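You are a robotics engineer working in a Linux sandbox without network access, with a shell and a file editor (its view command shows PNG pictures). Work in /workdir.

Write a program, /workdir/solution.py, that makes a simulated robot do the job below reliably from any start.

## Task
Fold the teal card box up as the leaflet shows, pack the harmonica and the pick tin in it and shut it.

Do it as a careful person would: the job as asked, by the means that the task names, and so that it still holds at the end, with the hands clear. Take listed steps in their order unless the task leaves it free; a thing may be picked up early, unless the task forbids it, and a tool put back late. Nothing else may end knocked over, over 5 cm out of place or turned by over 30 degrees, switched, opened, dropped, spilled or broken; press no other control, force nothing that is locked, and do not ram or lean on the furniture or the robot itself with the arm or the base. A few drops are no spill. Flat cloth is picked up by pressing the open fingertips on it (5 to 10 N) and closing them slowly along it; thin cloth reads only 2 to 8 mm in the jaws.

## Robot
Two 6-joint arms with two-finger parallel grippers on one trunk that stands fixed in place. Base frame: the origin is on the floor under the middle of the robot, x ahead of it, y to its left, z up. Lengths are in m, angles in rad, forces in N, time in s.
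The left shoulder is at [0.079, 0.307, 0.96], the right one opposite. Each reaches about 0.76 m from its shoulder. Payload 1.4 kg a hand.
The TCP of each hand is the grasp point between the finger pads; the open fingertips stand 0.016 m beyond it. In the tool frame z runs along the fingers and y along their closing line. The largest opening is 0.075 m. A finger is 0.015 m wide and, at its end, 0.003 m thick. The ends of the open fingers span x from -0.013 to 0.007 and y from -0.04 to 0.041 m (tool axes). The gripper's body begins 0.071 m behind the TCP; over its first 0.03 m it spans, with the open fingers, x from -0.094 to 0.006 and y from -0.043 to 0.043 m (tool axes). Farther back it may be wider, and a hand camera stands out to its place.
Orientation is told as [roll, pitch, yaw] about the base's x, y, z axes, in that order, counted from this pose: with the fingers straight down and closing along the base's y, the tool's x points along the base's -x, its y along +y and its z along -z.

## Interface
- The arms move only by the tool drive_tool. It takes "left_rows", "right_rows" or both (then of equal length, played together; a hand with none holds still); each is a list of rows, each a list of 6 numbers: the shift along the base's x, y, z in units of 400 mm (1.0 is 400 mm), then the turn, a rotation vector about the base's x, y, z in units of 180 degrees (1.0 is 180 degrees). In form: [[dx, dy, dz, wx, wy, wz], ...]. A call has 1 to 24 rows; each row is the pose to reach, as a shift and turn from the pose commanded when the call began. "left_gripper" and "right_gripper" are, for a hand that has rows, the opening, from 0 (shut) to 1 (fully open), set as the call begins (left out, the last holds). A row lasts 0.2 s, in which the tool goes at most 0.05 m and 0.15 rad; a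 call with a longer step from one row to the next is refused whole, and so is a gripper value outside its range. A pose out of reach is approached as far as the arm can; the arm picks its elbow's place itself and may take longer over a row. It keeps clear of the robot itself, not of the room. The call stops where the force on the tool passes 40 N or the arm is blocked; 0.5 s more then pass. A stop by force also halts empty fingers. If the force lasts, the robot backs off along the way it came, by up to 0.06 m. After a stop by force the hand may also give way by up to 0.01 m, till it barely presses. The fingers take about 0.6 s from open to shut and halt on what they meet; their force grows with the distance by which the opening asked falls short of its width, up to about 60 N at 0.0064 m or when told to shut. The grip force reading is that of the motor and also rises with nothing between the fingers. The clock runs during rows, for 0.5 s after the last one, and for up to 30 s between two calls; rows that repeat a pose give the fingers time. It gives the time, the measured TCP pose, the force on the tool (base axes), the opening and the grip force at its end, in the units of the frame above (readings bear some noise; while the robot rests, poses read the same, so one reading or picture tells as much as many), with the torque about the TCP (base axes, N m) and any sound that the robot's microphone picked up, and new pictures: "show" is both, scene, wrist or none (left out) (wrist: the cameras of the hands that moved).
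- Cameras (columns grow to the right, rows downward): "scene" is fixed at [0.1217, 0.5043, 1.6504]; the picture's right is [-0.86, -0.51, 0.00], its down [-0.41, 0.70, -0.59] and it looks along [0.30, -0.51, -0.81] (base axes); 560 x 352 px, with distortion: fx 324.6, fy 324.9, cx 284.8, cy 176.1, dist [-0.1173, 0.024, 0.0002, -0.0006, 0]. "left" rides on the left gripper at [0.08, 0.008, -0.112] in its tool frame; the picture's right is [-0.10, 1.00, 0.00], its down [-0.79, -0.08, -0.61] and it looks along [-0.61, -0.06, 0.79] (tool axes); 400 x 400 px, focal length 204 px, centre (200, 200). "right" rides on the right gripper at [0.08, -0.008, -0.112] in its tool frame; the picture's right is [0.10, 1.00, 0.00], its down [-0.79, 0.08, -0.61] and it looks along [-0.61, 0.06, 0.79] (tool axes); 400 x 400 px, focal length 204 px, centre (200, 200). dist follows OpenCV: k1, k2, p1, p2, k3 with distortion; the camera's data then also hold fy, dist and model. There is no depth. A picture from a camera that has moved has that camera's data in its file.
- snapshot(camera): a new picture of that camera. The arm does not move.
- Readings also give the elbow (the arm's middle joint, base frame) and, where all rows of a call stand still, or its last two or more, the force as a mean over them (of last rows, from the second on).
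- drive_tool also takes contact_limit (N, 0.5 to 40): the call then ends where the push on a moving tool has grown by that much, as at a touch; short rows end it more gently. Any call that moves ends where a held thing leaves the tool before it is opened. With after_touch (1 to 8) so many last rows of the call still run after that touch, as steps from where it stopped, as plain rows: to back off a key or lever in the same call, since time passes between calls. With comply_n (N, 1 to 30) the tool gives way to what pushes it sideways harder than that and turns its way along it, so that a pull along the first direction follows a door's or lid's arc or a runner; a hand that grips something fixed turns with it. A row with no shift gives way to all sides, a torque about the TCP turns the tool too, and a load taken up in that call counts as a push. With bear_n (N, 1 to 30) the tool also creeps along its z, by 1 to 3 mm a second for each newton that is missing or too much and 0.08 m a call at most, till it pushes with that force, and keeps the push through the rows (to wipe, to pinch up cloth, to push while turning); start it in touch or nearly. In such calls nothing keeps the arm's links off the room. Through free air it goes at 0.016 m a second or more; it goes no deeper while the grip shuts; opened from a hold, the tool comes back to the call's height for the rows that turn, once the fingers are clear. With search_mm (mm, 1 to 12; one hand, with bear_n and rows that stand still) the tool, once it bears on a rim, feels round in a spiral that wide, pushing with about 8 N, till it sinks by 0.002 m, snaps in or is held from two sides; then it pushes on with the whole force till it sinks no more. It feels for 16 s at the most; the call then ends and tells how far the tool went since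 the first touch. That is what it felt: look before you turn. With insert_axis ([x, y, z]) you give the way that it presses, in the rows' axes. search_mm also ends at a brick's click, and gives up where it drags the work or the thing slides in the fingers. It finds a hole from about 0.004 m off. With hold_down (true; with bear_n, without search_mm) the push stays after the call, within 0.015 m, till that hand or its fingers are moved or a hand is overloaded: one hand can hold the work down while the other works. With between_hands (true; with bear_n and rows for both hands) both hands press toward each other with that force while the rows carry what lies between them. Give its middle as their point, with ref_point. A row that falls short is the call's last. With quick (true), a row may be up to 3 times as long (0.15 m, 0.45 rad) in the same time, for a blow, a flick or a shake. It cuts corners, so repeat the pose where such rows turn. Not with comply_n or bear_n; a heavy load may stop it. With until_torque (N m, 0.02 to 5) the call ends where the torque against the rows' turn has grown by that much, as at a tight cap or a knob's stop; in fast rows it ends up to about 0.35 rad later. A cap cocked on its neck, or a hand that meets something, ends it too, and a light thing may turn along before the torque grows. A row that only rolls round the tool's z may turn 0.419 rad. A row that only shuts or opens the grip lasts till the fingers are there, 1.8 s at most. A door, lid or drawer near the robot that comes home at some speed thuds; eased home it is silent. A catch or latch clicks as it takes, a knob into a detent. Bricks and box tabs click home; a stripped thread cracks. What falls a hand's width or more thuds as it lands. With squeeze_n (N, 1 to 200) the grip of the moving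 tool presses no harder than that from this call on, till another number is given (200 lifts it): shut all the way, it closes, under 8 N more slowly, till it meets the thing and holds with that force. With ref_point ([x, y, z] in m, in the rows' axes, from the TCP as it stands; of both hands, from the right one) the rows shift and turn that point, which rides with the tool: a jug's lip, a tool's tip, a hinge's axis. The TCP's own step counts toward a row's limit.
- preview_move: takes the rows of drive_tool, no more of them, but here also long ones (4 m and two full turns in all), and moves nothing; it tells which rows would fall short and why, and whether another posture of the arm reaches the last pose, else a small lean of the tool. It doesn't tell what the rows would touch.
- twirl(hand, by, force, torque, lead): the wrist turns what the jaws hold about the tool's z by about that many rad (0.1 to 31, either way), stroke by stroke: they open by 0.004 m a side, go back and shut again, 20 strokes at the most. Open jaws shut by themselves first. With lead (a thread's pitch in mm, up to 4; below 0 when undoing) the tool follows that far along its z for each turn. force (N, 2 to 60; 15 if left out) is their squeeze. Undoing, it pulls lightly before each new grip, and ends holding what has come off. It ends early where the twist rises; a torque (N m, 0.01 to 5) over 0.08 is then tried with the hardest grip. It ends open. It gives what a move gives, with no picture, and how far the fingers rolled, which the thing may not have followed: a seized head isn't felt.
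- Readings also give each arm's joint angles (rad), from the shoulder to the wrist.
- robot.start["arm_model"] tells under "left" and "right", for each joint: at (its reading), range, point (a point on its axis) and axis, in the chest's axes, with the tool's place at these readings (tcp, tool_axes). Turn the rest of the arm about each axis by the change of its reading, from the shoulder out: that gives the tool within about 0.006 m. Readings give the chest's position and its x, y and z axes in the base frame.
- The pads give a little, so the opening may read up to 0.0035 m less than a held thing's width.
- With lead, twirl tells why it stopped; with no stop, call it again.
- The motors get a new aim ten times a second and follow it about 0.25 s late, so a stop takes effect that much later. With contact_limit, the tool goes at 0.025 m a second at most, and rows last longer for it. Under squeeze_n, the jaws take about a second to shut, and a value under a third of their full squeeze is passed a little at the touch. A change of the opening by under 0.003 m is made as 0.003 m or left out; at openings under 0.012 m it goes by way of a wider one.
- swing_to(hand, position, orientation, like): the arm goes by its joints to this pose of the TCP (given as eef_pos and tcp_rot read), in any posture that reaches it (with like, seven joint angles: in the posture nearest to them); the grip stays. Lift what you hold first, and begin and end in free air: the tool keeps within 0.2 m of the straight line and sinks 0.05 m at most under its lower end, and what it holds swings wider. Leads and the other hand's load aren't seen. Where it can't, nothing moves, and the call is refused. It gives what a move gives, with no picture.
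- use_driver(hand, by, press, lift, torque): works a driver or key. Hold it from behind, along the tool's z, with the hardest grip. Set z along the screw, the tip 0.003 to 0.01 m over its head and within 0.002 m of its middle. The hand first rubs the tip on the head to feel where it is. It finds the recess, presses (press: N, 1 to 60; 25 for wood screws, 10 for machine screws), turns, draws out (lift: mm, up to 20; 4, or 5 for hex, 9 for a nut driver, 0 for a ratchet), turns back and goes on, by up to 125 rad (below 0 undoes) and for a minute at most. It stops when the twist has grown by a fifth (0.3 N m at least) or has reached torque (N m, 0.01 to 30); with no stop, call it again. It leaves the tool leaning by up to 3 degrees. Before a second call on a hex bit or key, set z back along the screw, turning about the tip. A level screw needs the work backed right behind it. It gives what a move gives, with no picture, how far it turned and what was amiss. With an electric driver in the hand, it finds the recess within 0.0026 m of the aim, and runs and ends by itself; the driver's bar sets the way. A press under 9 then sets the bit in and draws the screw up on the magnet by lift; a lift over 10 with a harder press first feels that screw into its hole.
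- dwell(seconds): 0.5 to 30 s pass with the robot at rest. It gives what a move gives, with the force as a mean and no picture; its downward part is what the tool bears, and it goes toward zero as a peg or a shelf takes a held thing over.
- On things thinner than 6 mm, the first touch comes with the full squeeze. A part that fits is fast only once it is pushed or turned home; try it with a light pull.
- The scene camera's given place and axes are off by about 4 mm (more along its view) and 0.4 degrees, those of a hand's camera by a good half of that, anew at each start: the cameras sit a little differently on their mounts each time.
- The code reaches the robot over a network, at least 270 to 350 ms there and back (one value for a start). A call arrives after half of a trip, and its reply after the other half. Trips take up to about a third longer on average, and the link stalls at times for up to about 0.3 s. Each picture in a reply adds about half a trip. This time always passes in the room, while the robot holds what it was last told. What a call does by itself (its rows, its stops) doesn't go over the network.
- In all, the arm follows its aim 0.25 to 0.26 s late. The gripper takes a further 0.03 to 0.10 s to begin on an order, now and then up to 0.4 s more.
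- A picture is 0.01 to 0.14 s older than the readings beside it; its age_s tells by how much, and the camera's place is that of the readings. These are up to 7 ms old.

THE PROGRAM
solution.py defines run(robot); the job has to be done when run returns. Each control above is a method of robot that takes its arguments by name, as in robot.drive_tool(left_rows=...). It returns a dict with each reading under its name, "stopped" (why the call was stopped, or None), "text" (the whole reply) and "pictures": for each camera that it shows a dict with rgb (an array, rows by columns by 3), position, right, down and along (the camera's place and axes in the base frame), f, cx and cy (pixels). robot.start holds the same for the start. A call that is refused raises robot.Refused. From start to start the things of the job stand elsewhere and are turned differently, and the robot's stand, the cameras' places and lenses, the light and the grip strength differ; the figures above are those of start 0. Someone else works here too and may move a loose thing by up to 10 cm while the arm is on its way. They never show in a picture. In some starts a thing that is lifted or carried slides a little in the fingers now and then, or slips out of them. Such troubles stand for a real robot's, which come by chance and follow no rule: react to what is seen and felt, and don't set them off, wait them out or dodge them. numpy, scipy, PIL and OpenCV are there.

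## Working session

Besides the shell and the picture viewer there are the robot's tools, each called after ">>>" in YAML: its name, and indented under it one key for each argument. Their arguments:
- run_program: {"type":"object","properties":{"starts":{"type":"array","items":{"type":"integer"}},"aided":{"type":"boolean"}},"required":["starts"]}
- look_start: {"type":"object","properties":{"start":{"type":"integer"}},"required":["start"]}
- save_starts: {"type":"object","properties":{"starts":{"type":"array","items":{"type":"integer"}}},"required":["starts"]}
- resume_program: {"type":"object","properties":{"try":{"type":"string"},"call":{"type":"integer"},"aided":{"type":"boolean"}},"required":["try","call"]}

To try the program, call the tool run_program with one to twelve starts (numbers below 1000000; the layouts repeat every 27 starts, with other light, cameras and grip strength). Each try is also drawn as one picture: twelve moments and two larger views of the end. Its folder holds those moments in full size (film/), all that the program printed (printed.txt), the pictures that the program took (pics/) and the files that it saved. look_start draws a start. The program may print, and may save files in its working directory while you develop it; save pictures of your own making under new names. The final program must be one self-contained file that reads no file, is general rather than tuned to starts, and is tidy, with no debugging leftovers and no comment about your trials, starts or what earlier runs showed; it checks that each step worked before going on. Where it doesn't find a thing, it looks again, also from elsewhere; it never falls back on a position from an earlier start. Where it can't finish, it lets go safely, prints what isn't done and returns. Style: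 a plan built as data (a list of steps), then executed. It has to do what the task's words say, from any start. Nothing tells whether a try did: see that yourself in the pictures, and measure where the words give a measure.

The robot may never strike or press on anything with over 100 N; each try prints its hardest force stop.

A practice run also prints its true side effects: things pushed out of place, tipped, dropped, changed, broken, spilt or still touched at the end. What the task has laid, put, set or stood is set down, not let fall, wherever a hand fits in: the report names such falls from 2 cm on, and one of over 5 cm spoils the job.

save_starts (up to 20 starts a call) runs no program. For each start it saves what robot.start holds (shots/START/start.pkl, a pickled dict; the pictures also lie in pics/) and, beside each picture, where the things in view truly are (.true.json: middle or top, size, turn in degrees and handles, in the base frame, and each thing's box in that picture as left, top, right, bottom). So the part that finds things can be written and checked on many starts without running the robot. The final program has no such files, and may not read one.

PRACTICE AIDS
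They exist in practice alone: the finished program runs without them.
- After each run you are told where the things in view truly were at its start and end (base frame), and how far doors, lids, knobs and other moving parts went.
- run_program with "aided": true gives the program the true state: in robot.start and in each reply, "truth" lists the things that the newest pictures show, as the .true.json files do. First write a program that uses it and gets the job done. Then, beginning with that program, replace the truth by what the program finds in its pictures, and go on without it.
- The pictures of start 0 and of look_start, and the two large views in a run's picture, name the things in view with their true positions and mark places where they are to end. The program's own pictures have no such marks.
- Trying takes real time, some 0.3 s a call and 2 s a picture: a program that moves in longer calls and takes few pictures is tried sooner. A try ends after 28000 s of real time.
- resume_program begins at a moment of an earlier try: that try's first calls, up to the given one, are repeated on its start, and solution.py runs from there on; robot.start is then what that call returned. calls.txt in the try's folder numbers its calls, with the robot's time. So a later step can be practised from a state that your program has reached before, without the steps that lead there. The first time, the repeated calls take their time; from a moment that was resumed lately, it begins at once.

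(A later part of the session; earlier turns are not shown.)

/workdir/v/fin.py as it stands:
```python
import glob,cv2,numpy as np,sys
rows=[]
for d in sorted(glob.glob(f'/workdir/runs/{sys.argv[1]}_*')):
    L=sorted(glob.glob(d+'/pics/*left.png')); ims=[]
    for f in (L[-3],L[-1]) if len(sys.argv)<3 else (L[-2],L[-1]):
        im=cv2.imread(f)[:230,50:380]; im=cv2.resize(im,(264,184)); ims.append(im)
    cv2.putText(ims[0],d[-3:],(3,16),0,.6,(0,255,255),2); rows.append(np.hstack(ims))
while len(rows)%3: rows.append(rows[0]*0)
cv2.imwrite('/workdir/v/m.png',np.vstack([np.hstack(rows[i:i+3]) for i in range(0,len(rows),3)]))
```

>>> run_program:
  starts: [352,354,355,357,359,360,362,364,366,368,369,371]
  aided: false

```text
start 352: the program ran to its end; ended at 629 s after 296 calls; force stops 0; side effects: none; picture: runs/127_start352/film.png
truly, at the start (base frame, m): teal card box middle [0.473, 0.001, 0.751], turned -74.0 degrees; harmonica middle [0.522, 0.278, 0.76], turned -6.0 degrees; teal card box inside top [0.475, 0.001, 0.753], turned -74.0 degrees; pick tin middle [0.535, -0.256, 0.759], turned -69.0 degrees; red plug middle [0.612, -0.441, 0.757], turned 90.0 degrees; red plug middle [0.612, -0.483, 0.757], turned 90.0 degrees; green plug middle [0.612, -0.524, 0.757], turned 90.0 degrees; teal card box right front ear middle [0.424, -0.128, 0.751], turned to -0.0 degrees (shut 90.0, open 0.0); green plug middle [0.612, -0.566, 0.757], turned 90.0 degrees
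truly, at the end (base frame, m): teal card box wall top middle [0.386, -0.077, 0.799], turned to 87.6 degrees (shut 90.0, open 0.0); teal card box front wall middle [0.386, -0.08, 0.775], turned to 89.4 degrees (shut 90.0, open 0.0); teal card box lid flap middle [0.386, -0.069, 0.777], turned to 85.8 degrees (shut 90.0, open 0.0); teal card box inner wall middle [0.386, -0.073, 0.776], turned to 91.5 degrees (shut 90.0, open 0.0); teal card box lid middle [0.388, -0.017, 0.797], turned to 93.8 degrees (shut 90.0, open 0.0); teal card box back wall middle [0.39, 0.034, 0.775], turned to 87.4 degrees (shut 90.0, open 0.0); teal card box right side middle [0.475, -0.026, 0.775], turned to 89.4 degrees (shut 90.0, open 0.0); teal card box left side middle [0.301, -0.021, 0.775], turned to 89.4 degrees (shut 90.0, open 0.0); box leaflet middle [0.856, -0.026, 0.883], turned -83.0 degrees; orange t-shirt middle [0.735, 0.369, 0.784], its own corners (two of the hem, then the upper outer ends) [[0.814, 0.373, 0.751], [0.744, 0.361, 0.751], [0.681, 0.464, 0.751], [0.788, 0.307, 0.751]], the middle of its top edge [0.654, 0.381, 0.76], 17% lying open
truly, parts that move: teal card box right front ear turns from 90 (shut) to 0 (open) degrees: -0 at the start, -17.9 to 147.1 on the way, 89.6 at the end; teal card box left side turns from 90 (shut) to 0 (open) degrees: -0 at the start, -0 to 144.9 on the way, 89.4 at the end; teal card box left front ear turns from 90 (shut) to 0 (open) degrees: -0 at the start, -24.4 to 148.6 on the way, 89.6 at the end; teal card box left back ear turns from 90 (shut) to 0 (open) degrees: 0 at the start, -24.3 to 148.6 on the way, 89.4 at the end; teal card box left lid wing turns from 90 (shut) to 0 (open) degrees: 0 at the start, 0 to 172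 on the way, 92.9 at the end; teal card box front wall turns from 90 (shut) to 0 (open) degrees: -0 at the start, -0 to 92.2 on the way, 89.4 at the end; teal card box back wall turns from 90 (shut) to 0 (open) degrees: -0 at the start, -0.5 to 90.5 on the way, 87.4 at the end; teal card box wall top turns from 90 (shut) to 0 (open) degrees: -0 at the start, -0 to 99 on the way, 87.6 at the end
The box is folded, packed and shut.

start 354: the program ran to its end; ended at 616 s after 294 calls; force stops 0; side effects: none; picture: runs/127_start354/film.png
truly, at the start (base frame, m): teal card box middle [0.485, -0.059, 0.751], turned -90.0 degrees; harmonica middle [0.492, 0.273, 0.76], turned 141.0 degrees; teal card box inside top [0.487, -0.059, 0.753], turned -90.0 degrees; pick tin middle [0.522, -0.254, 0.759], turned -83.0 degrees; teal card box right front ear middle [0.402, -0.168, 0.751], turned to -0.0 degrees (shut 90.0, open 0.0); red plug middle [0.612, -0.483, 0.757], turned 90.0 degrees; red plug middle [0.612, -0.441, 0.757], turned 90.0 degrees; green plug middle [0.612, -0.524, 0.757], turned 90.0 degrees; green plug middle [0.612, -0.566, 0.757], turned 90.0 degrees
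truly, at the end (base frame, m): teal card box middle [0.383, -0.023, 0.751], turned 0.0 degrees; teal card box wall top middle [0.383, -0.077, 0.799], turned to 87.4 degrees (shut 90.0, open 0.0); teal card box front wall middle [0.383, -0.08, 0.775], turned to 89.4 degrees (shut 90.0, open 0.0); teal card box lid flap middle [0.383, -0.068, 0.777], turned to 85.7 degrees (shut 90.0, open 0.0); teal card box inner wall middle [0.383, -0.073, 0.776], turned to 91.7 degrees (shut 90.0, open 0.0); teal card box lid middle [0.383, -0.016, 0.797], turned to 93.9 degrees (shut 90.0, open 0.0); teal card box back wall middle [0.383, 0.035, 0.775], turned to 87.4 degrees (shut 90.0, open 0.0); teal card box right side middle [0.47, -0.023, 0.775], turned to 89.5 degrees (shut 90.0, open 0.0); teal card box left side middle [0.296, -0.023, 0.775], turned to 89.5 degrees (shut 90.0, open 0.0); orange t-shirt middle [0.735, 0.369, 0.784], its own corners (two of the hem, then the upper outer ends) [[0.814, 0.373, 0.751], [0.744, 0.361, 0.751], [0.681, 0.464, 0.751], [0.788, 0.307, 0.751]], the middle of its top edge [0.654, 0.381, 0.76], 17% lying open; red plug middle [0.612, -0.441, 0.757], turned 90.0 degrees
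truly, parts that move: teal card box right front ear turns from 90 (shut) to 0 (open) degrees: -0 at the start, -22.2 to 148.7 on the way, 89.6 at the end; teal card box left front ear turns from 90 (shut) to 0 (open) degrees: -0 at the start, -24.4 to 149 on the way, 89.6 at the end; teal card box left side turns from 90 (shut) to 0 (open) degrees: -0 at the start, -0 to 145 on the way, 89.5 at the end; teal card box left back ear turns from 90 (shut) to 0 (open) degrees: 0 at the start, -24.4 to 149.3 on the way, 89.4 at the end; teal card box front wall turns from 90 (shut) to 0 (open) degrees: -0 at the start, -0 to 91.8 on the way, 89.4 at the end; teal card box wall top turns from 90 (shut) to 0 (open) degrees: -0 at the start, -0 to 97 on the way, 87.4 at the end; teal card box inner wall turns from 90 (shut) to 0 (open) degrees: -0 at the start, -0 to 108 on the way, 91.7 at the end; teal card box left lid wing turns from 90 (shut) to 0 (open) degrees: 0 at the start, 0 to 172 on the way, 93.3 at the end
The box is folded, packed and shut.

start 355: the program ran to its end; ended at 653 s after 311 calls; force stops 0; side effects: none; picture: runs/127_start355/film.png
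truly, at the start (base frame, m): teal card box middle [0.408, -0.1, 0.751], turned -115.0 degrees; harmonica middle [0.434, 0.149, 0.76], turned -122.0 degrees; teal card box inside top [0.41, -0.1, 0.753], turned -115.0 degrees; pick tin middle [0.441, -0.326, 0.759], turned -82.0 degrees; teal card box left front ear middle [0.379, 0.035, 0.751], turned to -0.0 degrees (shut 90.0, open 0.0); teal card box inner wall middle [0.287, -0.044, 0.751], turned to -0.0 degrees (shut 90.0, open 0.0); teal card box wall top middle [0.311, -0.055, 0.751], turned to -0.0 degrees (shut 90.0, open 0.0); teal card box front wall middle [0.335, -0.066, 0.751], turned to -0.0 degrees (shut 90.0, open 0.0); teal card box left side middle [0.454, 0.0, 0.751], turned to -0.0 degrees (shut 90.0, open 0.0); teal card box left back ear middle [0.527, -0.033, 0.751], turned to 0.0 degrees (shut 90.0, open 0.0); teal card box right front ear middle [0.288, -0.165, 0.751], turned to -0.0 degrees (shut 90.0, open 0.0); teal card box back wall middle [0.481, -0.133, 0.751], turned to -0.0 degrees (shut 90.0, open 0.0); teal card box right side middle [0.362, -0.2, 0.751], turned to -0.0 degrees (shut 90.0, open 0.0); teal card box left lid wing middle [0.593, -0.076, 0.751], turned to 0.0 degrees (shut 90.0, open 0.0); teal card box lid middle [0.549, -0.165, 0.751], turned to -0.0 degrees (shut 90.0, open 0.0); teal card box right back ear middle [0.435, -0.233, 0.751], turned to 0.0 degrees (shut 90.0, open 0.0)
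truly, at the end (base frame, m): teal card box wall top middle [0.386, -0.078, 0.799], turned to 87.9 degrees (shut 90.0, open 0.0); teal card box front wall middle [0.386, -0.081, 0.775], turned to 89.4 degrees (shut 90.0, open 0.0); teal card box lid flap middle [0.386, -0.07, 0.777], turned to 85.7 degrees (shut 90.0, open 0.0); teal card box inner wall middle [0.386, -0.074, 0.776], turned to 91.3 degrees (shut 90.0, open 0.0); teal card box lid middle [0.387, -0.017, 0.797], turned to 93.9 degrees (shut 90.0, open 0.0); teal card box back wall middle [0.387, 0.033, 0.775], turned to 87.4 degrees (shut 90.0, open 0.0); teal card box right side middle [0.473, -0.025, 0.775], turned to 89.5 degrees (shut 90.0, open 0.0); teal card box left side middle [0.3, -0.024, 0.775], turned to 89.4 degrees (shut 90.0, open 0.0); orange t-shirt middle [0.685, 0.319, 0.784], its own corners (two of the hem, then the upper outer ends) [[0.764, 0.323, 0.751], [0.694, 0.311, 0.751], [0.631, 0.414, 0.751], [0.738, 0.257, 0.751]], the middle of its top edge [0.604, 0.331, 0.76], 17% lying open; box leaflet middle [0.786, -0.051, 0.883], turned -94.0 degrees
truly, parts that move: teal card box left front ear turns from 90 (shut) to 0 (open) degrees: -0 at the start, -22.8 to 148.3 on the way, 89.6 at the end; teal card box inner wall turns from 90 (shut) to 0 (open) degrees: -0 at the start, -0 to 103.3 on the way, 91.3 at the end; teal card box wall top turns from 90 (shut) to 0 (open) degrees: -0 at the start, -0 to 97.3 on the way, 87.9 at the end; teal card box front wall turns from 90 (shut) to 0 (open) degrees: -0 at the start, -0 to 92.1 on the way, 89.4 at the end; teal card box left side turns from 90 (shut) to 0 (open) degrees: -0 at the start, -0 to 144.3 on the way, 89.4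 at the end; teal card box left back ear turns from 90 (shut) to 0 (open) degrees: 0 at the start, -22.8 to 149.5 on the way, 89.4 at the end; teal card box right front ear turns from 90 (shut) to 0 (open) degrees: -0 at the start, -24.6 to 149.3 on the way, 89.6 at the end; teal card box back wall turns from 90 (shut) to 0 (open) degrees: -0 at the start, -0.2 to 90.5 on the way, 87.4 at the end
The box is folded, packed and shut.

start 357: the program ran to its end; ended at 668 s after 317 calls; force stops 0; side effects: none; picture: runs/127_start357/film.png
truly, at the start (base frame, m): teal card box middle [0.507, -0.113, 0.751], turned -114.0 degrees; harmonica middle [0.522, 0.142, 0.76], turned -154.0 degrees; teal card box inside top [0.509, -0.114, 0.753], turned -114.0 degrees; pick tin middle [0.544, -0.314, 0.759], turned -92.0 degrees; teal card box right front ear middle [0.386, -0.179, 0.751], turned to -0.0 degrees (shut 90.0, open 0.0); teal card box right side middle [0.461, -0.214, 0.751], turned to -0.0 degrees (shut 90.0, open 0.0)
truly, at the end (base frame, m): teal card box wall top middle [0.385, -0.078, 0.799], turned to 84.5 degrees (shut 90.0, open 0.0); teal card box front wall middle [0.385, -0.082, 0.775], turned to 89.4 degrees (shut 90.0, open 0.0); teal card box inner wall middle [0.385, -0.074, 0.776], turned to 94.6 degrees (shut 90.0, open 0.0); teal card box lid flap middle [0.385, -0.07, 0.777], turned to 85.8 degrees (shut 90.0, open 0.0); teal card box lid middle [0.385, -0.018, 0.797], turned to 93.8 degrees (shut 90.0, open 0.0); teal card box back wall middle [0.386, 0.033, 0.775], turned to 87.4 degrees (shut 90.0, open 0.0); teal card box right side middle [0.472, -0.025, 0.775], turned to 89.4 degrees (shut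 90.0, open 0.0); teal card box left side middle [0.299, -0.024, 0.775], turned to 89.4 degrees (shut 90.0, open 0.0); orange t-shirt middle [0.735, 0.319, 0.784], its own corners (two of the hem, then the upper outer ends) [[0.814, 0.323, 0.751], [0.744, 0.311, 0.751], [0.681, 0.414, 0.751], [0.788, 0.257, 0.751]], the middle of its top edge [0.654, 0.331, 0.76], 17% lying open
truly, parts that move: teal card box right front ear turns from 90 (shut) to 0 (open) degrees: -0 at the start, -23.9 to 149.2 on the way, 89.6 at the end; teal card box right side turns from 90 (shut) to 0 (open) degrees: -0 at the start, -0.1 to 144.7 on the way, 89.4 at the end; teal card box left front ear turns from 90 (shut) to 0 (open) degrees: -0 at the start, -24.3 to 146.7 on the way, 89.6 at the end; teal card box inner wall turns from 90 (shut) to 0 (open) degrees: -0 at the start, -0 to 110.8 on the way, 94.6 at the end; teal card box left side turns from 90 (shut) to 0 (open) degrees: -0 at the start, -0.1 to 144.9 on the way, 89.4 at the end; teal card box wall top turns from 90 (shut) to 0 (open) degrees: -0 at the start, -0 to 87.2 on the way, 84.5 at the end; teal card box front wall turns from 90 (shut) to 0 (open) degrees: -0 at the start, -0 to 92 on the way, 89.4 at the end; teal card box left back ear turns from 90 (shut) to 0 (open) degrees: 0 at the start, -24.3 to 151.8 on the way, 89.4 at the end
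The box is folded, packed and shut.

start 359: the program ran to its end; ended at 661 s after 310 calls; force stops 1, the hardest at 40 N; side effects: none; picture: runs/127_start359/film.png
truly, at the start (base frame, m): teal card box middle [0.469, 0.039, 0.751], turned -118.0 degrees; harmonica middle [0.46, 0.296, 0.76], turned 103.0 degrees; teal card box inside top [0.471, 0.038, 0.753], turned -118.0 degrees; pick tin middle [0.468, -0.205, 0.759], turned -104.0 degrees; teal card box left front ear middle [0.449, 0.175, 0.751], turned to -0.0 degrees (shut 90.0, open 0.0); teal card box inner wall middle [0.352, 0.102, 0.751], turned to -0.0 degrees (shut 90.0, open 0.0); teal card box wall top middle [0.375, 0.09, 0.751], turned to -0.0 degrees (shut 90.0, open 0.0); teal card box front wall middle [0.399, 0.077, 0.751], turned to -0.0 degrees (shut 90.0, open 0.0); teal card box left side middle [0.522, 0.136, 0.751], turned to -0.0 degrees (shut 90.0, open 0.0); teal card box right front ear middle [0.344, -0.019, 0.751], turned to -0.0 degrees (shut 90.0, open 0.0); teal card box left back ear middle [0.592, 0.097, 0.751], turned to 0.0 degrees (shut 90.0, open 0.0); teal card box back wall middle [0.54, 0.001, 0.751], turned to -0.0 degrees (shut 90.0, open 0.0); teal card box right side middle [0.417, -0.058, 0.751], turned to -0.0 degrees (shut 90.0, open 0.0); red plug middle [0.612, -0.433, 0.757], turned 90.0 degrees; green plug middle [0.612, -0.474, 0.757], turned 90.0 degrees; red plug middle [0.612, -0.391, 0.757], turned 90.0 degrees
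truly, at the end (base frame, m): teal card box wall top middle [0.386, -0.079, 0.799], turned to 86.8 degrees (shut 90.0, open 0.0); teal card box front wall middle [0.386, -0.082, 0.775], turned to 89.4 degrees (shut 90.0, open 0.0); teal card box inner wall middle [0.386, -0.075, 0.776], turned to 92.3 degrees (shut 90.0, open 0.0); teal card box lid flap middle [0.386, -0.071, 0.776], turned to 85.3 degrees (shut 90.0, open 0.0); teal card box lid middle [0.387, -0.018, 0.797], turned to 94.3 degrees (shut 90.0, open 0.0); teal card box back wall middle [0.389, 0.032, 0.775], turned to 87.4 degrees (shut 90.0, open 0.0); teal card box right side middle [0.474, -0.028, 0.775], turned to 89.6 degrees (shut 90.0, open 0.0); teal card box left side middle [0.3, -0.023, 0.775], turned to 89.5 degrees (shut 90.0, open 0.0); red plug middle [0.612, -0.391, 0.757], turned 90.0 degrees; box leaflet middle [0.837, -0.075, 0.883], turned -101.0 degrees
truly, parts that move: teal card box left front ear turns from 90 (shut) to 0 (open) degrees: -0 at the start, -12.3 to 147.9 on the way, 89.6 at the end; teal card box inner wall turns from 90 (shut) to 0 (open) degrees: -0 at the start, -0 to 104.5 on the way, 92.3 at the end; teal card box wall top turns from 90 (shut) to 0 (open) degrees: -0 at the start, -0 to 97.3 on the way, 86.8 at the end; teal card box front wall turns from 90 (shut) to 0 (open) degrees: -0 at the start, -0 to 91.9 on the way, 89.4 at the end; teal card box left side turns from 90 (shut) to 0 (open) degrees: -0 at the start, -0.1 to 140.4 on the way, 89.5 at the end; teal card box right front ear turns from 90 (shut) to 0 (open) degrees: -0 at the start, -27.9 to 149.2 on the way, 89.6 at the end; teal card box left back ear turns from 90 (shut) to 0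 (open) degrees: 0 at the start, -12.3 to 149.2 on the way, 89.4 at the end; teal card box back wall turns from 90 (shut) to 0 (open) degrees: -0 at the start, -0.2 to 90.5 on the way, 87.4 at the end
The box is folded, packed and shut.

start 360: the program ran to its end; ended at 658 s after 309 calls; force stops 0; side effects: none; picture: runs/127_start360/film.png
truly, at the start (base frame, m): teal card box middle [0.485, -0.03, 0.751], turned -108.0 degrees; harmonica middle [0.451, 0.216, 0.76], turned -29.0 degrees; teal card box inside top [0.487, -0.031, 0.753], turned -108.0 degrees; pick tin middle [0.405, -0.237, 0.759], turned -103.0 degrees; teal card box right front ear middle [0.373, -0.109, 0.751], turned to -0.0 degrees (shut 90.0, open 0.0); teal card box right side middle [0.451, -0.135, 0.751], turned to -0.0 degrees (shut 90.0, open 0.0); teal card box right back ear middle [0.526, -0.16, 0.751], turned to 0.0 degrees (shut 90.0, open 0.0); teal card box front wall middle [0.409, -0.005, 0.751], turned to -0.0 degrees (shut 90.0, open 0.0); teal card box wall top middle [0.384, 0.003, 0.751], turned to -0.0 degrees (shut 90.0, open 0.0); teal card box inner wall middle [0.358, 0.012, 0.751], turned to -0.0 degrees (shut 90.0, open 0.0); teal card box right lid wing middle [0.604, -0.174, 0.751], turned to 0.0 degrees (shut 90.0, open 0.0); teal card box back wall middle [0.562, -0.055, 0.751], turned to -0.0 degrees (shut 90.0, open 0.0); teal card box lid middle [0.633, -0.079, 0.751], turned to -0.0 degrees (shut 90.0, open 0.0); red plug middle [0.562, -0.441, 0.757], turned 90.0 degrees; teal card box left front ear middle [0.442, 0.1, 0.751], turned to -0.0 degrees (shut 90.0, open 0.0); teal card box left side middle [0.52, 0.074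, 0.751], turned to -0.0 degrees (shut 90.0, open 0.0)
truly, at the end (base frame, m): teal card box wall top middle [0.39, -0.08, 0.799], turned to 87.0 degrees (shut 90.0, open 0.0); teal card box front wall middle [0.39, -0.083, 0.775], turned to 89.4 degrees (shut 90.0, open 0.0); teal card box lid flap middle [0.39, -0.072, 0.777], turned to 85.8 degrees (shut 90.0, open 0.0); teal card box inner wall middle [0.39, -0.076, 0.776], turned to 92.1 degrees (shut 90.0, open 0.0); teal card box lid middle [0.388, -0.019, 0.797], turned to 93.8 degrees (shut 90.0, open 0.0); teal card box back wall middle [0.387, 0.031, 0.775], turned to 87.4 degrees (shut 90.0, open 0.0); teal card box right side middle [0.475, -0.024, 0.775], turned to 89.4 degrees (shut 90.0, open 0.0); teal card box left side middle [0.302, -0.029, 0.775], turned to 89.4 degrees (shut 90.0, open 0.0); orange t-shirt middle [0.685, 0.369, 0.784], its own corners (two of the hem, then the upper outer ends) [[0.764, 0.373, 0.751], [0.694, 0.361, 0.751], [0.631, 0.464, 0.751], [0.738, 0.307, 0.751]], the middle of its top edge [0.604, 0.381, 0.76], 17% lying open; red plug middle [0.562, -0.441, 0.757], turned 90.0 degrees; box leaflet middle [0.865, 0.013, 0.883], turned -84.0 degrees
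truly, parts that move: teal card box right front ear turns from 90 (shut) to 0 (open) degrees: -0 at the start, -23.4 to 148.2 on the way, 89.6 at the end; teal card box right side turns from 90 (shut) to 0 (open) degrees: -0 at the start, -0.1 to 144.6 on the way, 89.4 at the end; teal card box right back ear turns from 90 (shut) to 0 (open) degrees: 0 at the start, -23.4 to 150.3 on the way, 89.4 at the end; teal card box front wall turns from 90 (shut) to 0 (open) degrees: -0 at the start, -0 to 92.1 on the way, 89.4 at the end; teal card box wall top turns from 90 (shut) to 0 (open) degrees: -0 at the start, -0 to 97.3 on the way, 87 at the end; teal card box inner wall turns from 90 (shut) to 0 (open) degrees: -0 at the start, -0 to 109.3 on the way, 92.1 at the end; teal card box right lid wing turns from 90 (shut) to 0 (open) degrees: 0 at the start, 0 to 172 on the way, 92.5 at the end; teal card box back wall turns from 90 (shut) to 0 (open) degrees: -0 at the start, -0.5 to 90.5 on the way, 87.4 at the end
The box is folded, packed and shut.

start 362: the program ran to its end; ended at 670 s after 307 calls; force stops 1, the hardest at 40 N; side effects: none; picture: runs/127_start362/film.png
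truly, at the start (base frame, m): teal card box middle [0.505, 0.017, 0.751], turned -152.0 degrees; harmonica middle [0.49, 0.294, 0.76], turned -26.0 degrees; teal card box inside top [0.506, 0.015, 0.753], turned -152.0 degrees; pick tin middle [0.475, -0.259, 0.759], turned -88.0 degrees; teal card box right front ear middle [0.369, 0.037, 0.751], turned to -0.0 degrees (shut 90.0, open 0.0); teal card box right side middle [0.408, -0.035, 0.751], turned to -0.0 degrees (shut 90.0, open 0.0); teal card box right back ear middle [0.446, -0.105, 0.751], turned to 0.0 degrees (shut 90.0, open 0.0); teal card box inner wall middle [0.441, 0.134, 0.751], turned to -0.0 degrees (shut 90.0, open 0.0); teal card box wall top middle [0.454, 0.111, 0.751], turned to -0.0 degrees (shut 90.0, open 0.0); teal card box front wall middle [0.467, 0.087, 0.751], turned to -0.0 degrees (shut 90.0, open 0.0); teal card box right lid wing middle [0.492, -0.169, 0.751], turned to 0.0 degrees (shut 90.0, open 0.0); teal card box back wall middle [0.543, -0.054, 0.751], turned to -0.0 degrees (shut 90.0, open 0.0); teal card box left front ear middle [0.563, 0.141, 0.751], turned to -0.0 degrees (shut 90.0, open 0.0); teal card box lid middle [0.578, -0.12, 0.751], turned to -0.0 degrees (shut 90.0, open 0.0); teal card box left side middle [0.602, 0.069, 0.751], turned to -0.0 degrees (shut 90.0, open 0.0); teal card box lid flap middle [0.612, -0.182, 0.751], turned to 0.0 degrees (shut 90.0, open 0.0)
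truly, at the end (base frame, m): teal card box wall top middle [0.388, -0.075, 0.799], turned to 87.8 degrees (shut 90.0, open 0.0); teal card box front wall middle [0.388, -0.079, 0.775], turned to 89.4 degrees (shut 90.0, open 0.0); teal card box inner wall middle [0.388, -0.072, 0.776], turned to 91.4 degrees (shut 90.0, open 0.0); teal card box lid flap middle [0.388, -0.067, 0.777], turned to 85.6 degrees (shut 90.0, open 0.0); teal card box lid middle [0.388, -0.015, 0.797], turned to 94.1 degrees (shut 90.0, open 0.0); teal card box back wall middle [0.388, 0.036, 0.775], turned to 87.4 degrees (shut 90.0, open 0.0); teal card box right side middle [0.475, -0.022, 0.775], turned to 89.5 degrees (shut 90.0, open 0.0); teal card box left side middle [0.301, -0.021, 0.775], turned to 89.5 degrees (shut 90.0, open 0.0); orange t-shirt middle [0.734, 0.369, 0.784], its own corners (two of the hem, then the upper outer ends) [[0.814, 0.374, 0.751], [0.743, 0.361, 0.751], [0.681, 0.464, 0.751], [0.788, 0.308, 0.751]], the middle of its top edge [0.654, 0.381, 0.76], 17% lying open
truly, parts that move: teal card box right front ear turns from 90 (shut) to 0 (open) degrees: -0 at the start, -23.2 to 145.6 on the way, 89.6 at the end; teal card box right side turns from 90 (shut) to 0 (open) degrees: -0 at the start, -0.1 to 144.5 on the way, 89.5 at the end; teal card box right back ear turns from 90 (shut) to 0 (open) degrees: 0 at the start, -23.1 to 151.7 on the way, 89.4 at the end; teal card box inner wall turns from 90 (shut) to 0 (open) degrees: -0 at the start, -0 to 106.8 on the way, 91.4 at the end; teal card box wall top turns from 90 (shut) to 0 (open) degrees: -0 at the start, -0.2 to 98.3 on the way, 87.8 at the end; teal card box front wall turns from 90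 (shut) to 0 (open) degrees: -0 at the start, -0.1 to 92.4 on the way, 89.4 at the end; teal card box right lid wing turns from 90 (shut) to 0 (open) degrees: 0 at the start, -0.1 to 172 on the way, 93.1 at the end; teal card box back wall turns from 90 (shut) to 0 (open) degrees: -0 at the start, -1 to 90.5 on the way, 87.4 at the end
The box is folded, packed and shut.

start 364: the program ran to its end; ended at 732 s after 342 calls; force stops 0; side effects: none; picture: runs/127_start364/film.png
truly, at the start (base frame, m): teal card box middle [0.462, 0.068, 0.751], turned 92.0 degrees; harmonica middle [0.412, 0.285, 0.76], turned -137.0 degrees; teal card box inside top [0.46, 0.068, 0.753], turned 92.0 degrees; pick tin middle [0.436, -0.197, 0.759], turned -93.0 degrees; teal card box right back ear middle [0.377, 0.174, 0.751], turned to 0.0 degrees (shut 90.0, open 0.0); teal card box right lid wing middle [0.3, 0.16, 0.751], turned to 0.0 degrees (shut 90.0, open 0.0); teal card box right side middle [0.457, 0.178, 0.751], turned to -0.0 degrees (shut 90.0, open 0.0); teal card box lid middle [0.307, 0.061, 0.751], turned to -0.0 degrees (shut 90.0, open 0.0); teal card box back wall middle [0.381, 0.064, 0.751], turned to -0.0 degrees (shut 90.0, open 0.0); teal card box lid flap middle [0.236, 0.058, 0.751], turned to -0.0 degrees (shut 90.0, open 0.0); teal card box right front ear middle [0.539, 0.181, 0.751], turned to -0.0 degrees (shut 90.0, open 0.0); teal card box front wall middle [0.542, 0.071, 0.751], turned to -0.0 degrees (shut 90.0, open 0.0); teal card box left lid wing middle [0.308, -0.038, 0.751], turned to 0.0 degrees (shut 90.0, open 0.0); teal card box left back ear middle [0.387, -0.046, 0.751], turned to 0.0 degrees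 (shut 90.0, open 0.0); red plug middle [0.562, -0.433, 0.757], turned 90.0 degrees; green plug middle [0.562, -0.474, 0.757], turned 90.0 degrees
truly, at the end (base frame, m): teal card box wall top middle [0.394, -0.076, 0.799], turned to 87.6 degrees (shut 90.0, open 0.0); teal card box front wall middle [0.394, -0.079, 0.775], turned to 89.4 degrees (shut 90.0, open 0.0); teal card box inner wall middle [0.394, -0.072, 0.776], turned to 91.5 degrees (shut 90.0, open 0.0); teal card box lid flap middle [0.394, -0.067, 0.777], turned to 85.5 degrees (shut 90.0, open 0.0); teal card box lid middle [0.395, -0.015, 0.797], turned to 94.1 degrees (shut 90.0, open 0.0); teal card box back wall middle [0.396, 0.035, 0.775], turned to 87.4 degrees (shut 90.0, open 0.0); teal card box right side middle [0.482, -0.023, 0.775], turned to 89.5 degrees (shut 90.0, open 0.0); teal card box left side middle [0.308, -0.021, 0.775], turned to 89.5 degrees (shut 90.0, open 0.0); box leaflet middle [0.845, 0.001, 0.883], turned -109.0 degrees; orange t-shirt middle [0.684, 0.419, 0.784], its own corners (two of the hem, then the upper outer ends) [[0.764, 0.424, 0.751], [0.693, 0.411, 0.751], [0.631, 0.514, 0.751], [0.738, 0.358, 0.751]], the middle of its top edge [0.604, 0.431, 0.76], 17% lying open
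truly, parts that move: teal card box right back ear turns from 90 (shut) to 0 (open) degrees: 0 at the start, -19.1 to 149 on the way, 89.4 at the end; teal card box right lid wing turns from 90 (shut) to 0 (open) degrees: 0 at the start, -0.2 to 172 on the way, 92.9 at the end; teal card box right side turns from 90 (shut) to 0 (open) degrees: -0 at the start, -0 to 143 on the way, 89.5 at the end; teal card box lid turns from 90 (shut) to 0 (open) degrees: -0 at the start, -0.4 to 94.1 on the way, 94.1 at the end; teal card box back wall turns from 90 (shut) to 0 (open) degrees: -0 at the start, -0.7 to 90.5 on the way, 87.4 at the end; teal card box lid flap turns from 90 (shut) to 0 (open) degrees: -0 at the start, -0.1 to 112.5 on the way, 85.5 at the end; teal card box right front ear turns from 90 (shut) to 0 (open) degrees: -0 at the start, -19.1 to 149 on the way, 89.6 at the end; teal card box front wall turns from 90 (shut) to 0 (open) degrees: -0 at the start, -0 to 92.5 on the way, 89.4 at the end
The box is folded, packed and shut.

start 366: the program ran to its end; ended at 733 s after 359 calls; force stops 0; side effects: none; picture: runs/127_start366/film.png
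truly, at the start (base frame, m): teal card box middle [0.483, -0.065, 0.751], turned -66.0 degrees; harmonica middle [0.505, 0.283, 0.76], turned 7.0 degrees; teal card box inside top [0.484, -0.064, 0.753], turned -66.0 degrees; pick tin middle [0.502, -0.263, 0.759], turned -94.0 degrees; teal card box right front ear middle [0.452, -0.199, 0.751], turned to -0.0 degrees (shut 90.0, open 0.0); red plug middle [0.612, -0.483, 0.757], turned 90.0 degrees; red plug middle [0.612, -0.441, 0.757], turned 90.0 degrees; green plug middle [0.612, -0.524, 0.757], turned 90.0 degrees; teal card box inner wall middle [0.361, -0.12, 0.751], turned to -0.0 degrees (shut 90.0, open 0.0); green plug middle [0.612, -0.566, 0.757], turned 90.0 degrees; teal card box wall top middle [0.385, -0.109, 0.751], turned to -0.0 degrees (shut 90.0, open 0.0)
truly, at the end (base frame, m): teal card box inside top [0.404, -0.023, 0.753], turned -1.0 degrees; teal card box wall top middle [0.403, -0.078, 0.799], turned to 85.3 degrees (shut 90.0, open 0.0); teal card box front wall middle [0.403, -0.082, 0.775], turned to 89.4 degrees (shut 90.0, open 0.0); teal card box inner wall middle [0.403, -0.074, 0.776], turned to 93.8 degrees (shut 90.0, open 0.0); teal card box lid flap middle [0.403, -0.07, 0.776], turned to 85.3 degrees (shut 90.0, open 0.0); teal card box lid middle [0.404, -0.018, 0.797], turned to 94.4 degrees (shut 90.0, open 0.0); teal card box back wall middle [0.405, 0.033, 0.775], turned to 87.4 degrees (shut 90.0, open 0.0); teal card box right side middle [0.49, -0.026, 0.775], turned to 89.7 degrees (shut 90.0, open 0.0); teal card box left side middle [0.317, -0.023, 0.775], turned to 89.5 degrees (shut 90.0, open 0.0); orange t-shirt middle [0.735, 0.369, 0.784],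 its own corners (two of the hem, then the upper outer ends) [[0.814, 0.373, 0.751], [0.744, 0.361, 0.751], [0.681, 0.464, 0.751], [0.788, 0.307, 0.751]], the middle of its top edge [0.654, 0.381, 0.76], 17% lying open; box leaflet middle [0.856, -0.082, 0.883], turned -104.0 degrees; red plug middle [0.612, -0.441, 0.757], turned 90.0 degrees
truly, parts that move: teal card box right front ear turns from 90 (shut) to 0 (open) degrees: -0 at the start, -30.9 to 148.3 on the way, 89.6 at the end; teal card box inner wall turns from 90 (shut) to 0 (open) degrees: -0 at the start, -0 to 105.9 on the way, 93.8 at the end; teal card box wall top turns from 90 (shut) to 0 (open) degrees: -0 at the start, -0.1 to 89.9 on the way, 85.3 at the end; teal card box left side turns from 90 (shut) to 0 (open) degrees: -0 at the start, -0 to 143.3 on the way, 89.5 at the end; teal card box left back ear turns from 90 (shut) to 0 (open) degrees: 0 at the start, -19.9 to 151 on the way, 89.4 at the end; teal card box left front ear turns from 90 (shut) to 0 (open) degrees: -0 at the start, -19.9 to 145.8 on the way, 89.6 at the end; teal card box left lid wing turns from 90 (shut) to 0 (open) degrees: 0 at the start, -0.1 to 172 on the way, 92.8 at the end; teal card box back wall turns from 90 (shut) to 0 (open) degrees: -0 at the start, -0.3 to 90.5 on the way, 87.4 at the end
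The box is folded, packed and shut.

start 368: the program ran to its end; ended at 636 s after 302 calls; force stops 0; side effects: none; picture: runs/127_start368/film.png
truly, at the start (base frame, m): teal card box middle [0.425, 0.057, 0.751], turned -95.0 degrees; harmonica middle [0.44, 0.288, 0.76], turned 178.0 degrees; teal card box inside top [0.427, 0.056, 0.753], turned -95.0 degrees; pick tin middle [0.453, -0.138, 0.759], turned -65.0 degrees; teal card box left front ear middle [0.353, 0.173, 0.751], turned to -0.0 degrees (shut 90.0, open 0.0); teal card box left side middle [0.435, 0.166, 0.751], turned to -0.0 degrees (shut 90.0, open 0.0); teal card box inner wall middle [0.292, 0.068, 0.751], turned to -0.0 degrees (shut 90.0, open 0.0); teal card box wall top middle [0.318, 0.066, 0.751], turned to -0.0 degrees (shut 90.0, open 0.0); teal card box front wall middle [0.345, 0.064, 0.751], turned to -0.0 degrees (shut 90.0, open 0.0); teal card box left back ear middle [0.514, 0.159, 0.751], turned to 0.0 degrees (shut 90.0, open 0.0); teal card box back wall middle [0.505, 0.05, 0.751], turned to -0.0 degrees (shut 90.0, open 0.0); teal card box right front ear middle [0.334, -0.046, 0.751], turned to -0.0 degrees (shut 90.0, open 0.0); teal card box left lid wing middle [0.591, 0.141, 0.751], turned to 0.0 degrees (shut 90.0, open 0.0); teal card box right side middle [0.416, -0.053, 0.751], turned to -0.0 degrees (shut 90.0, open 0.0); green plug middle [0.562, -0.424, 0.757], turned 90.0 degrees; green plug middle [0.562, -0.466, 0.757], turned 90.0 degrees
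truly, at the end (base frame, m): teal card box wall top middle [0.389, -0.079, 0.799], turned to 86.4 degrees (shut 90.0, open 0.0); teal card box front wall middle [0.389, -0.082, 0.775], turned to 89.4 degrees (shut 90.0, open 0.0); teal card box lid flap middle [0.389, -0.071, 0.777], turned to 85.8 degrees (shut 90.0, open 0.0); teal card box inner wall middle [0.389, -0.075, 0.776], turned to 92.7 degrees (shut 90.0, open 0.0); teal card box lid middle [0.388, -0.018, 0.797], turned to 93.9 degrees (shut 90.0, open 0.0); teal card box back wall middle [0.387, 0.032, 0.775], turned to 87.4 degrees (shut 90.0, open 0.0); teal card box right side middle [0.475, -0.024, 0.775], turned to 89.5 degrees (shut 90.0, open 0.0); teal card box left side middle [0.301, -0.027, 0.775], turned to 89.4 degrees (shut 90.0, open 0.0); box leaflet middle [0.798, 0.057, 0.883], turned -76.0 degrees; red patch lead middle [0.692, -0.362, 0.753]
truly, parts that move: teal card box left front ear turns from 90 (shut) to 0 (open) degrees: -0 at the start, -19.8 to 148.5 on the way, 89.6 at the end; teal card box left side turns from 90 (shut) to 0 (open) degrees: -0 at the start, -0.1 to 143.2 on the way, 89.4 at the end; teal card box inner wall turns from 90 (shut) to 0 (open) degrees: -0 at the start, -0 to 108.6 on the way, 92.7 at the end; teal card box wall top turns from 90 (shut) to 0 (open) degrees: -0 at the start, -0.1 to 98 on the way, 86.4 at the end; teal card box front wall turns from 90 (shut) to 0 (open) degrees: -0 at the start, -0 to 92.2 on the way, 89.4 at the end; teal card box left back ear turns from 90 (shut) to 0 (open) degrees: 0 at the start, -19.8 to 150.5 on the way, 89.4 at the end; teal card box back wall turns from 90 (shut) to 0 (open) degrees: -0 at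 the start, -0.9 to 90.5 on the way, 87.4 at the end; teal card box right front ear turns from 90 (shut) to 0 (open) degrees: -0 at the start, -21.3 to 148.6 on the way, 89.6 at the end
fold the wall top over: a hand could not get there
The box is folded, packed and shut.

start 369: the program ran to its end; ended at 680 s after 311 calls; force stops 1, the hardest at 40 N; side effects: none; picture: runs/127_start369/film.png
truly, at the start (base frame, m): teal card box middle [0.478, -0.102, 0.751], turned -17.0 degrees; harmonica middle [0.423, 0.246, 0.76], turned 31.0 degrees; teal card box inside top [0.478, -0.101, 0.753], turned -17.0 degrees; pick tin middle [0.425, -0.299, 0.759], turned -106.0 degrees; teal card box inner wall middle [0.44, -0.23, 0.751], turned to -0.0 degrees (shut 90.0, open 0.0); teal card box left front ear middle [0.349, -0.15, 0.751], turned to -0.0 degrees (shut 90.0, open 0.0); teal card box wall top middle [0.447, -0.205, 0.751], turned to -0.0 degrees (shut 90.0, open 0.0); teal card box front wall middle [0.455, -0.179, 0.751], turned to -0.0 degrees (shut 90.0, open 0.0); teal card box left back ear middle [0.395, 0.006, 0.751], turned to 0.0 degrees (shut 90.0, open 0.0); teal card box left side middle [0.372, -0.071, 0.751], turned to -0.0 degrees (shut 90.0, open 0.0); teal card box left lid wing middle [0.428, 0.077, 0.751], turned to 0.0 degrees (shut 90.0, open 0.0); teal card box right front ear middle [0.56, -0.213, 0.751], turned to -0.0 degrees (shut 90.0, open 0.0); teal card box back wall middle [0.501, -0.025, 0.751], turned to -0.0 degrees (shut 90.0, open 0.0); teal card box lid middle [0.522, 0.046, 0.751], turned to -0.0 degrees (shut 90.0, open 0.0); teal card box right side middle [0.584, -0.134, 0.751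], turned to -0.0 degrees (shut 90.0, open 0.0); teal card box lid flap middle [0.543, 0.114, 0.751], turned to 0.0 degrees (shut 90.0, open 0.0)
truly, at the end (base frame, m): teal card box wall top middle [0.379, -0.081, 0.799], turned to 85.5 degrees (shut 90.0, open 0.0); teal card box front wall middle [0.379, -0.084, 0.775], turned to 89.4 degrees (shut 90.0, open 0.0); teal card box inner wall middle [0.379, -0.077, 0.776], turned to 93.6 degrees (shut 90.0, open 0.0); teal card box lid flap middle [0.379, -0.072, 0.777], turned to 85.8 degrees (shut 90.0, open 0.0); teal card box lid middle [0.379, -0.02, 0.797], turned to 93.8 degrees (shut 90.0, open 0.0); teal card box back wall middle [0.379, 0.031, 0.775], turned to 87.4 degrees (shut 90.0, open 0.0); teal card box right side middle [0.466, -0.027, 0.775], turned to 89.4 degrees (shut 90.0, open 0.0); teal card box left lid wing middle [0.298, -0.022, 0.78], turned to 93.0 degrees (shut 90.0, open 0.0); teal card box left side middle [0.292, -0.027, 0.775], turned to 89.4 degrees (shut 90.0, open 0.0); orange t-shirt middle [0.685, 0.319, 0.784], its own corners (two of the hem, then the upper outer ends) [[0.764, 0.323, 0.751], [0.694, 0.311, 0.751], [0.631, 0.414, 0.751], [0.738, 0.257, 0.751]], the middle of its top edge [0.604, 0.331, 0.76], 17% lying open; box leaflet middle [0.837, 0.005, 0.883], turned -87.0 degrees
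truly, parts that move: teal card box inner wall turns from 90 (shut) to 0 (open) degrees: -0 at the start, -0 to 110.3 on the way, 93.6 at the end; teal card box left front ear turns from 90 (shut) to 0 (open) degrees: -0 at the start, -22.9 to 148.9 on the way, 89.6 at the end; teal card box wall top turns from 90 (shut) to 0 (open) degrees: -0 at the start, -0 to 88.9 on the way, 85.5 at the end; teal card box front wall turns from 90 (shut) to 0 (open) degrees: -0 at the start, -0.1 to 91.9 on the way, 89.4 at the end; teal card box left back ear turns from 90 (shut) to 0 (open) degrees: 0 at the start, -22.8 to 149.6 on the way, 89.4 at the end; teal card box left side turns from 90 (shut) to 0 (open) degrees: -0 at the start, -0 to 144.5 on the way, 89.4 at the end; teal card box left lid wing turns from 90 (shut) to 0 (open) degrees: 0 at the start, -0.1 to 172 on the way, 93 at the end; teal card box right front ear turns from 90 (shut) to 0 (open) degrees: -0 at the start, -23 to 147.8 on the way, 89.6 at the end
The box is folded, packed and shut.

start 371: the program ran to its end; ended at 710 s after 348 calls; force stops 0; side effects: none; picture: runs/127_start371/film.png
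truly, at the start (base frame, m): teal card box middle [0.441, 0.037, 0.751], turned 76.0 degrees; harmonica middle [0.457, 0.349, 0.76], turned -30.0 degrees; teal card box inside top [0.439, 0.037, 0.753], turned 76.0 degrees; pick tin middle [0.433, -0.193, 0.759], turned -54.0 degrees; teal card box right lid wing middle [0.311, 0.171, 0.751], turned to 0.0 degrees (shut 90.0, open 0.0); teal card box right back ear middle [0.39, 0.163, 0.751], turned to 0.0 degrees (shut 90.0, open 0.0); teal card box lid middle [0.29, 0.074, 0.751], turned to -0.0 degrees (shut 90.0, open 0.0); teal card box right side middle [0.467, 0.144, 0.751], turned to -0.0 degrees (shut 90.0, open 0.0); teal card box lid flap middle [0.222, 0.091, 0.751], turned to -0.0 degrees (shut 90.0, open 0.0); teal card box back wall middle [0.363, 0.056, 0.751], turned to -0.0 degrees (shut 90.0, open 0.0); teal card box right front ear middle [0.547, 0.124, 0.751], turned to -0.0 degrees (shut 90.0, open 0.0); red plug middle [0.562, -0.433, 0.757], turned 90.0 degrees; teal card box left lid wing middle [0.264, -0.021, 0.751], turned to 0.0 degrees (shut 90.0, open 0.0); green plug middle [0.562, -0.474, 0.757], turned 90.0 degrees; red plug middle [0.562, -0.391, 0.757], turned 90.0 degrees; green plug middle [0.562, -0.516, 0.757], turned 90.0 degrees
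truly, at the end (base frame, m): teal card box wall top middle [0.386, -0.078, 0.799], turned to 88.1 degrees (shut 90.0, open 0.0); teal card box front wall middle [0.386, -0.082, 0.775], turned to 89.4 degrees (shut 90.0, open 0.0); teal card box inner wall middle [0.386, -0.074, 0.776], turned to 91.0 degrees (shut 90.0, open 0.0); teal card box lid flap middle [0.386, -0.07, 0.776], turned to 85.2 degrees (shut 90.0, open 0.0); teal card box lid middle [0.385, -0.018, 0.797], turned to 94.4 degrees (shut 90.0, open 0.0); teal card box back wall middle [0.385, 0.033, 0.775], turned to 87.4 degrees (shut 90.0, open 0.0); teal card box right side middle [0.472, -0.024, 0.775], turned to 89.6 degrees (shut 90.0, open 0.0); teal card box left side middle [0.299, -0.026, 0.775], turned to 89.6 degrees (shut 90.0, open 0.0); red plug middle [0.562, -0.391, 0.757], turned 90.0 degrees; red plug middle [0.562, -0.433, 0.757], turned 90.0 degrees; box leaflet middle [0.845, 0.013, 0.883], turned -107.0 degrees; orange t-shirt middle [0.684, 0.419, 0.784], its own corners (two of the hem, then the upper outer ends) [[0.764, 0.424, 0.751], [0.693, 0.411, 0.751], [0.631, 0.514, 0.751], [0.738, 0.358, 0.751]], the middle of its top edge [0.604, 0.431, 0.76], 17% lying open
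truly, parts that move: teal card box right lid wing turns from 90 (shut) to 0 (open) degrees: 0 at the start, 0 to 172 on the way, 92.2 at the end; teal card box right back ear turns from 90 (shut) to 0 (open) degrees: 0 at the start, -24.4 to 148.2 on the way, 89.4 at the end; teal card box lid turns from 90 (shut) to 0 (open) degrees: -0 at the start, -0.4 to 94.4 on the way, 94.4 at the end; teal card box right side turns from 90 (shut) to 0 (open) degrees: -0 at the start, -0 to 145 on the way, 89.6 at the end; teal card box lid flap turns from 90 (shut) to 0 (open) degrees: -0 at the start, -0.3 to 112.9 on the way, 85.2 at the end; teal card box back wall turns from 90 (shut) to 0 (open) degrees: -0 at the start, -1 to 90.5 on the way, 87.4 at the end; teal card box right front ear turns from 90 (shut) to 0 (open) degrees: -0 at the start, -24.4 to 146.3 on the way, 89.6 at the end; teal card box left lid wing turns from 90 (shut) to 0 (open) degrees: 0 at the start, -0.2 to 172 on the way, 91.9 at the end
pack the pick tin: the fingers missed the pick tin
The box is folded, packed and shut.
```

```bash
cd /workdir; python3 v/fin.py 127
```

```text
(no output)
```

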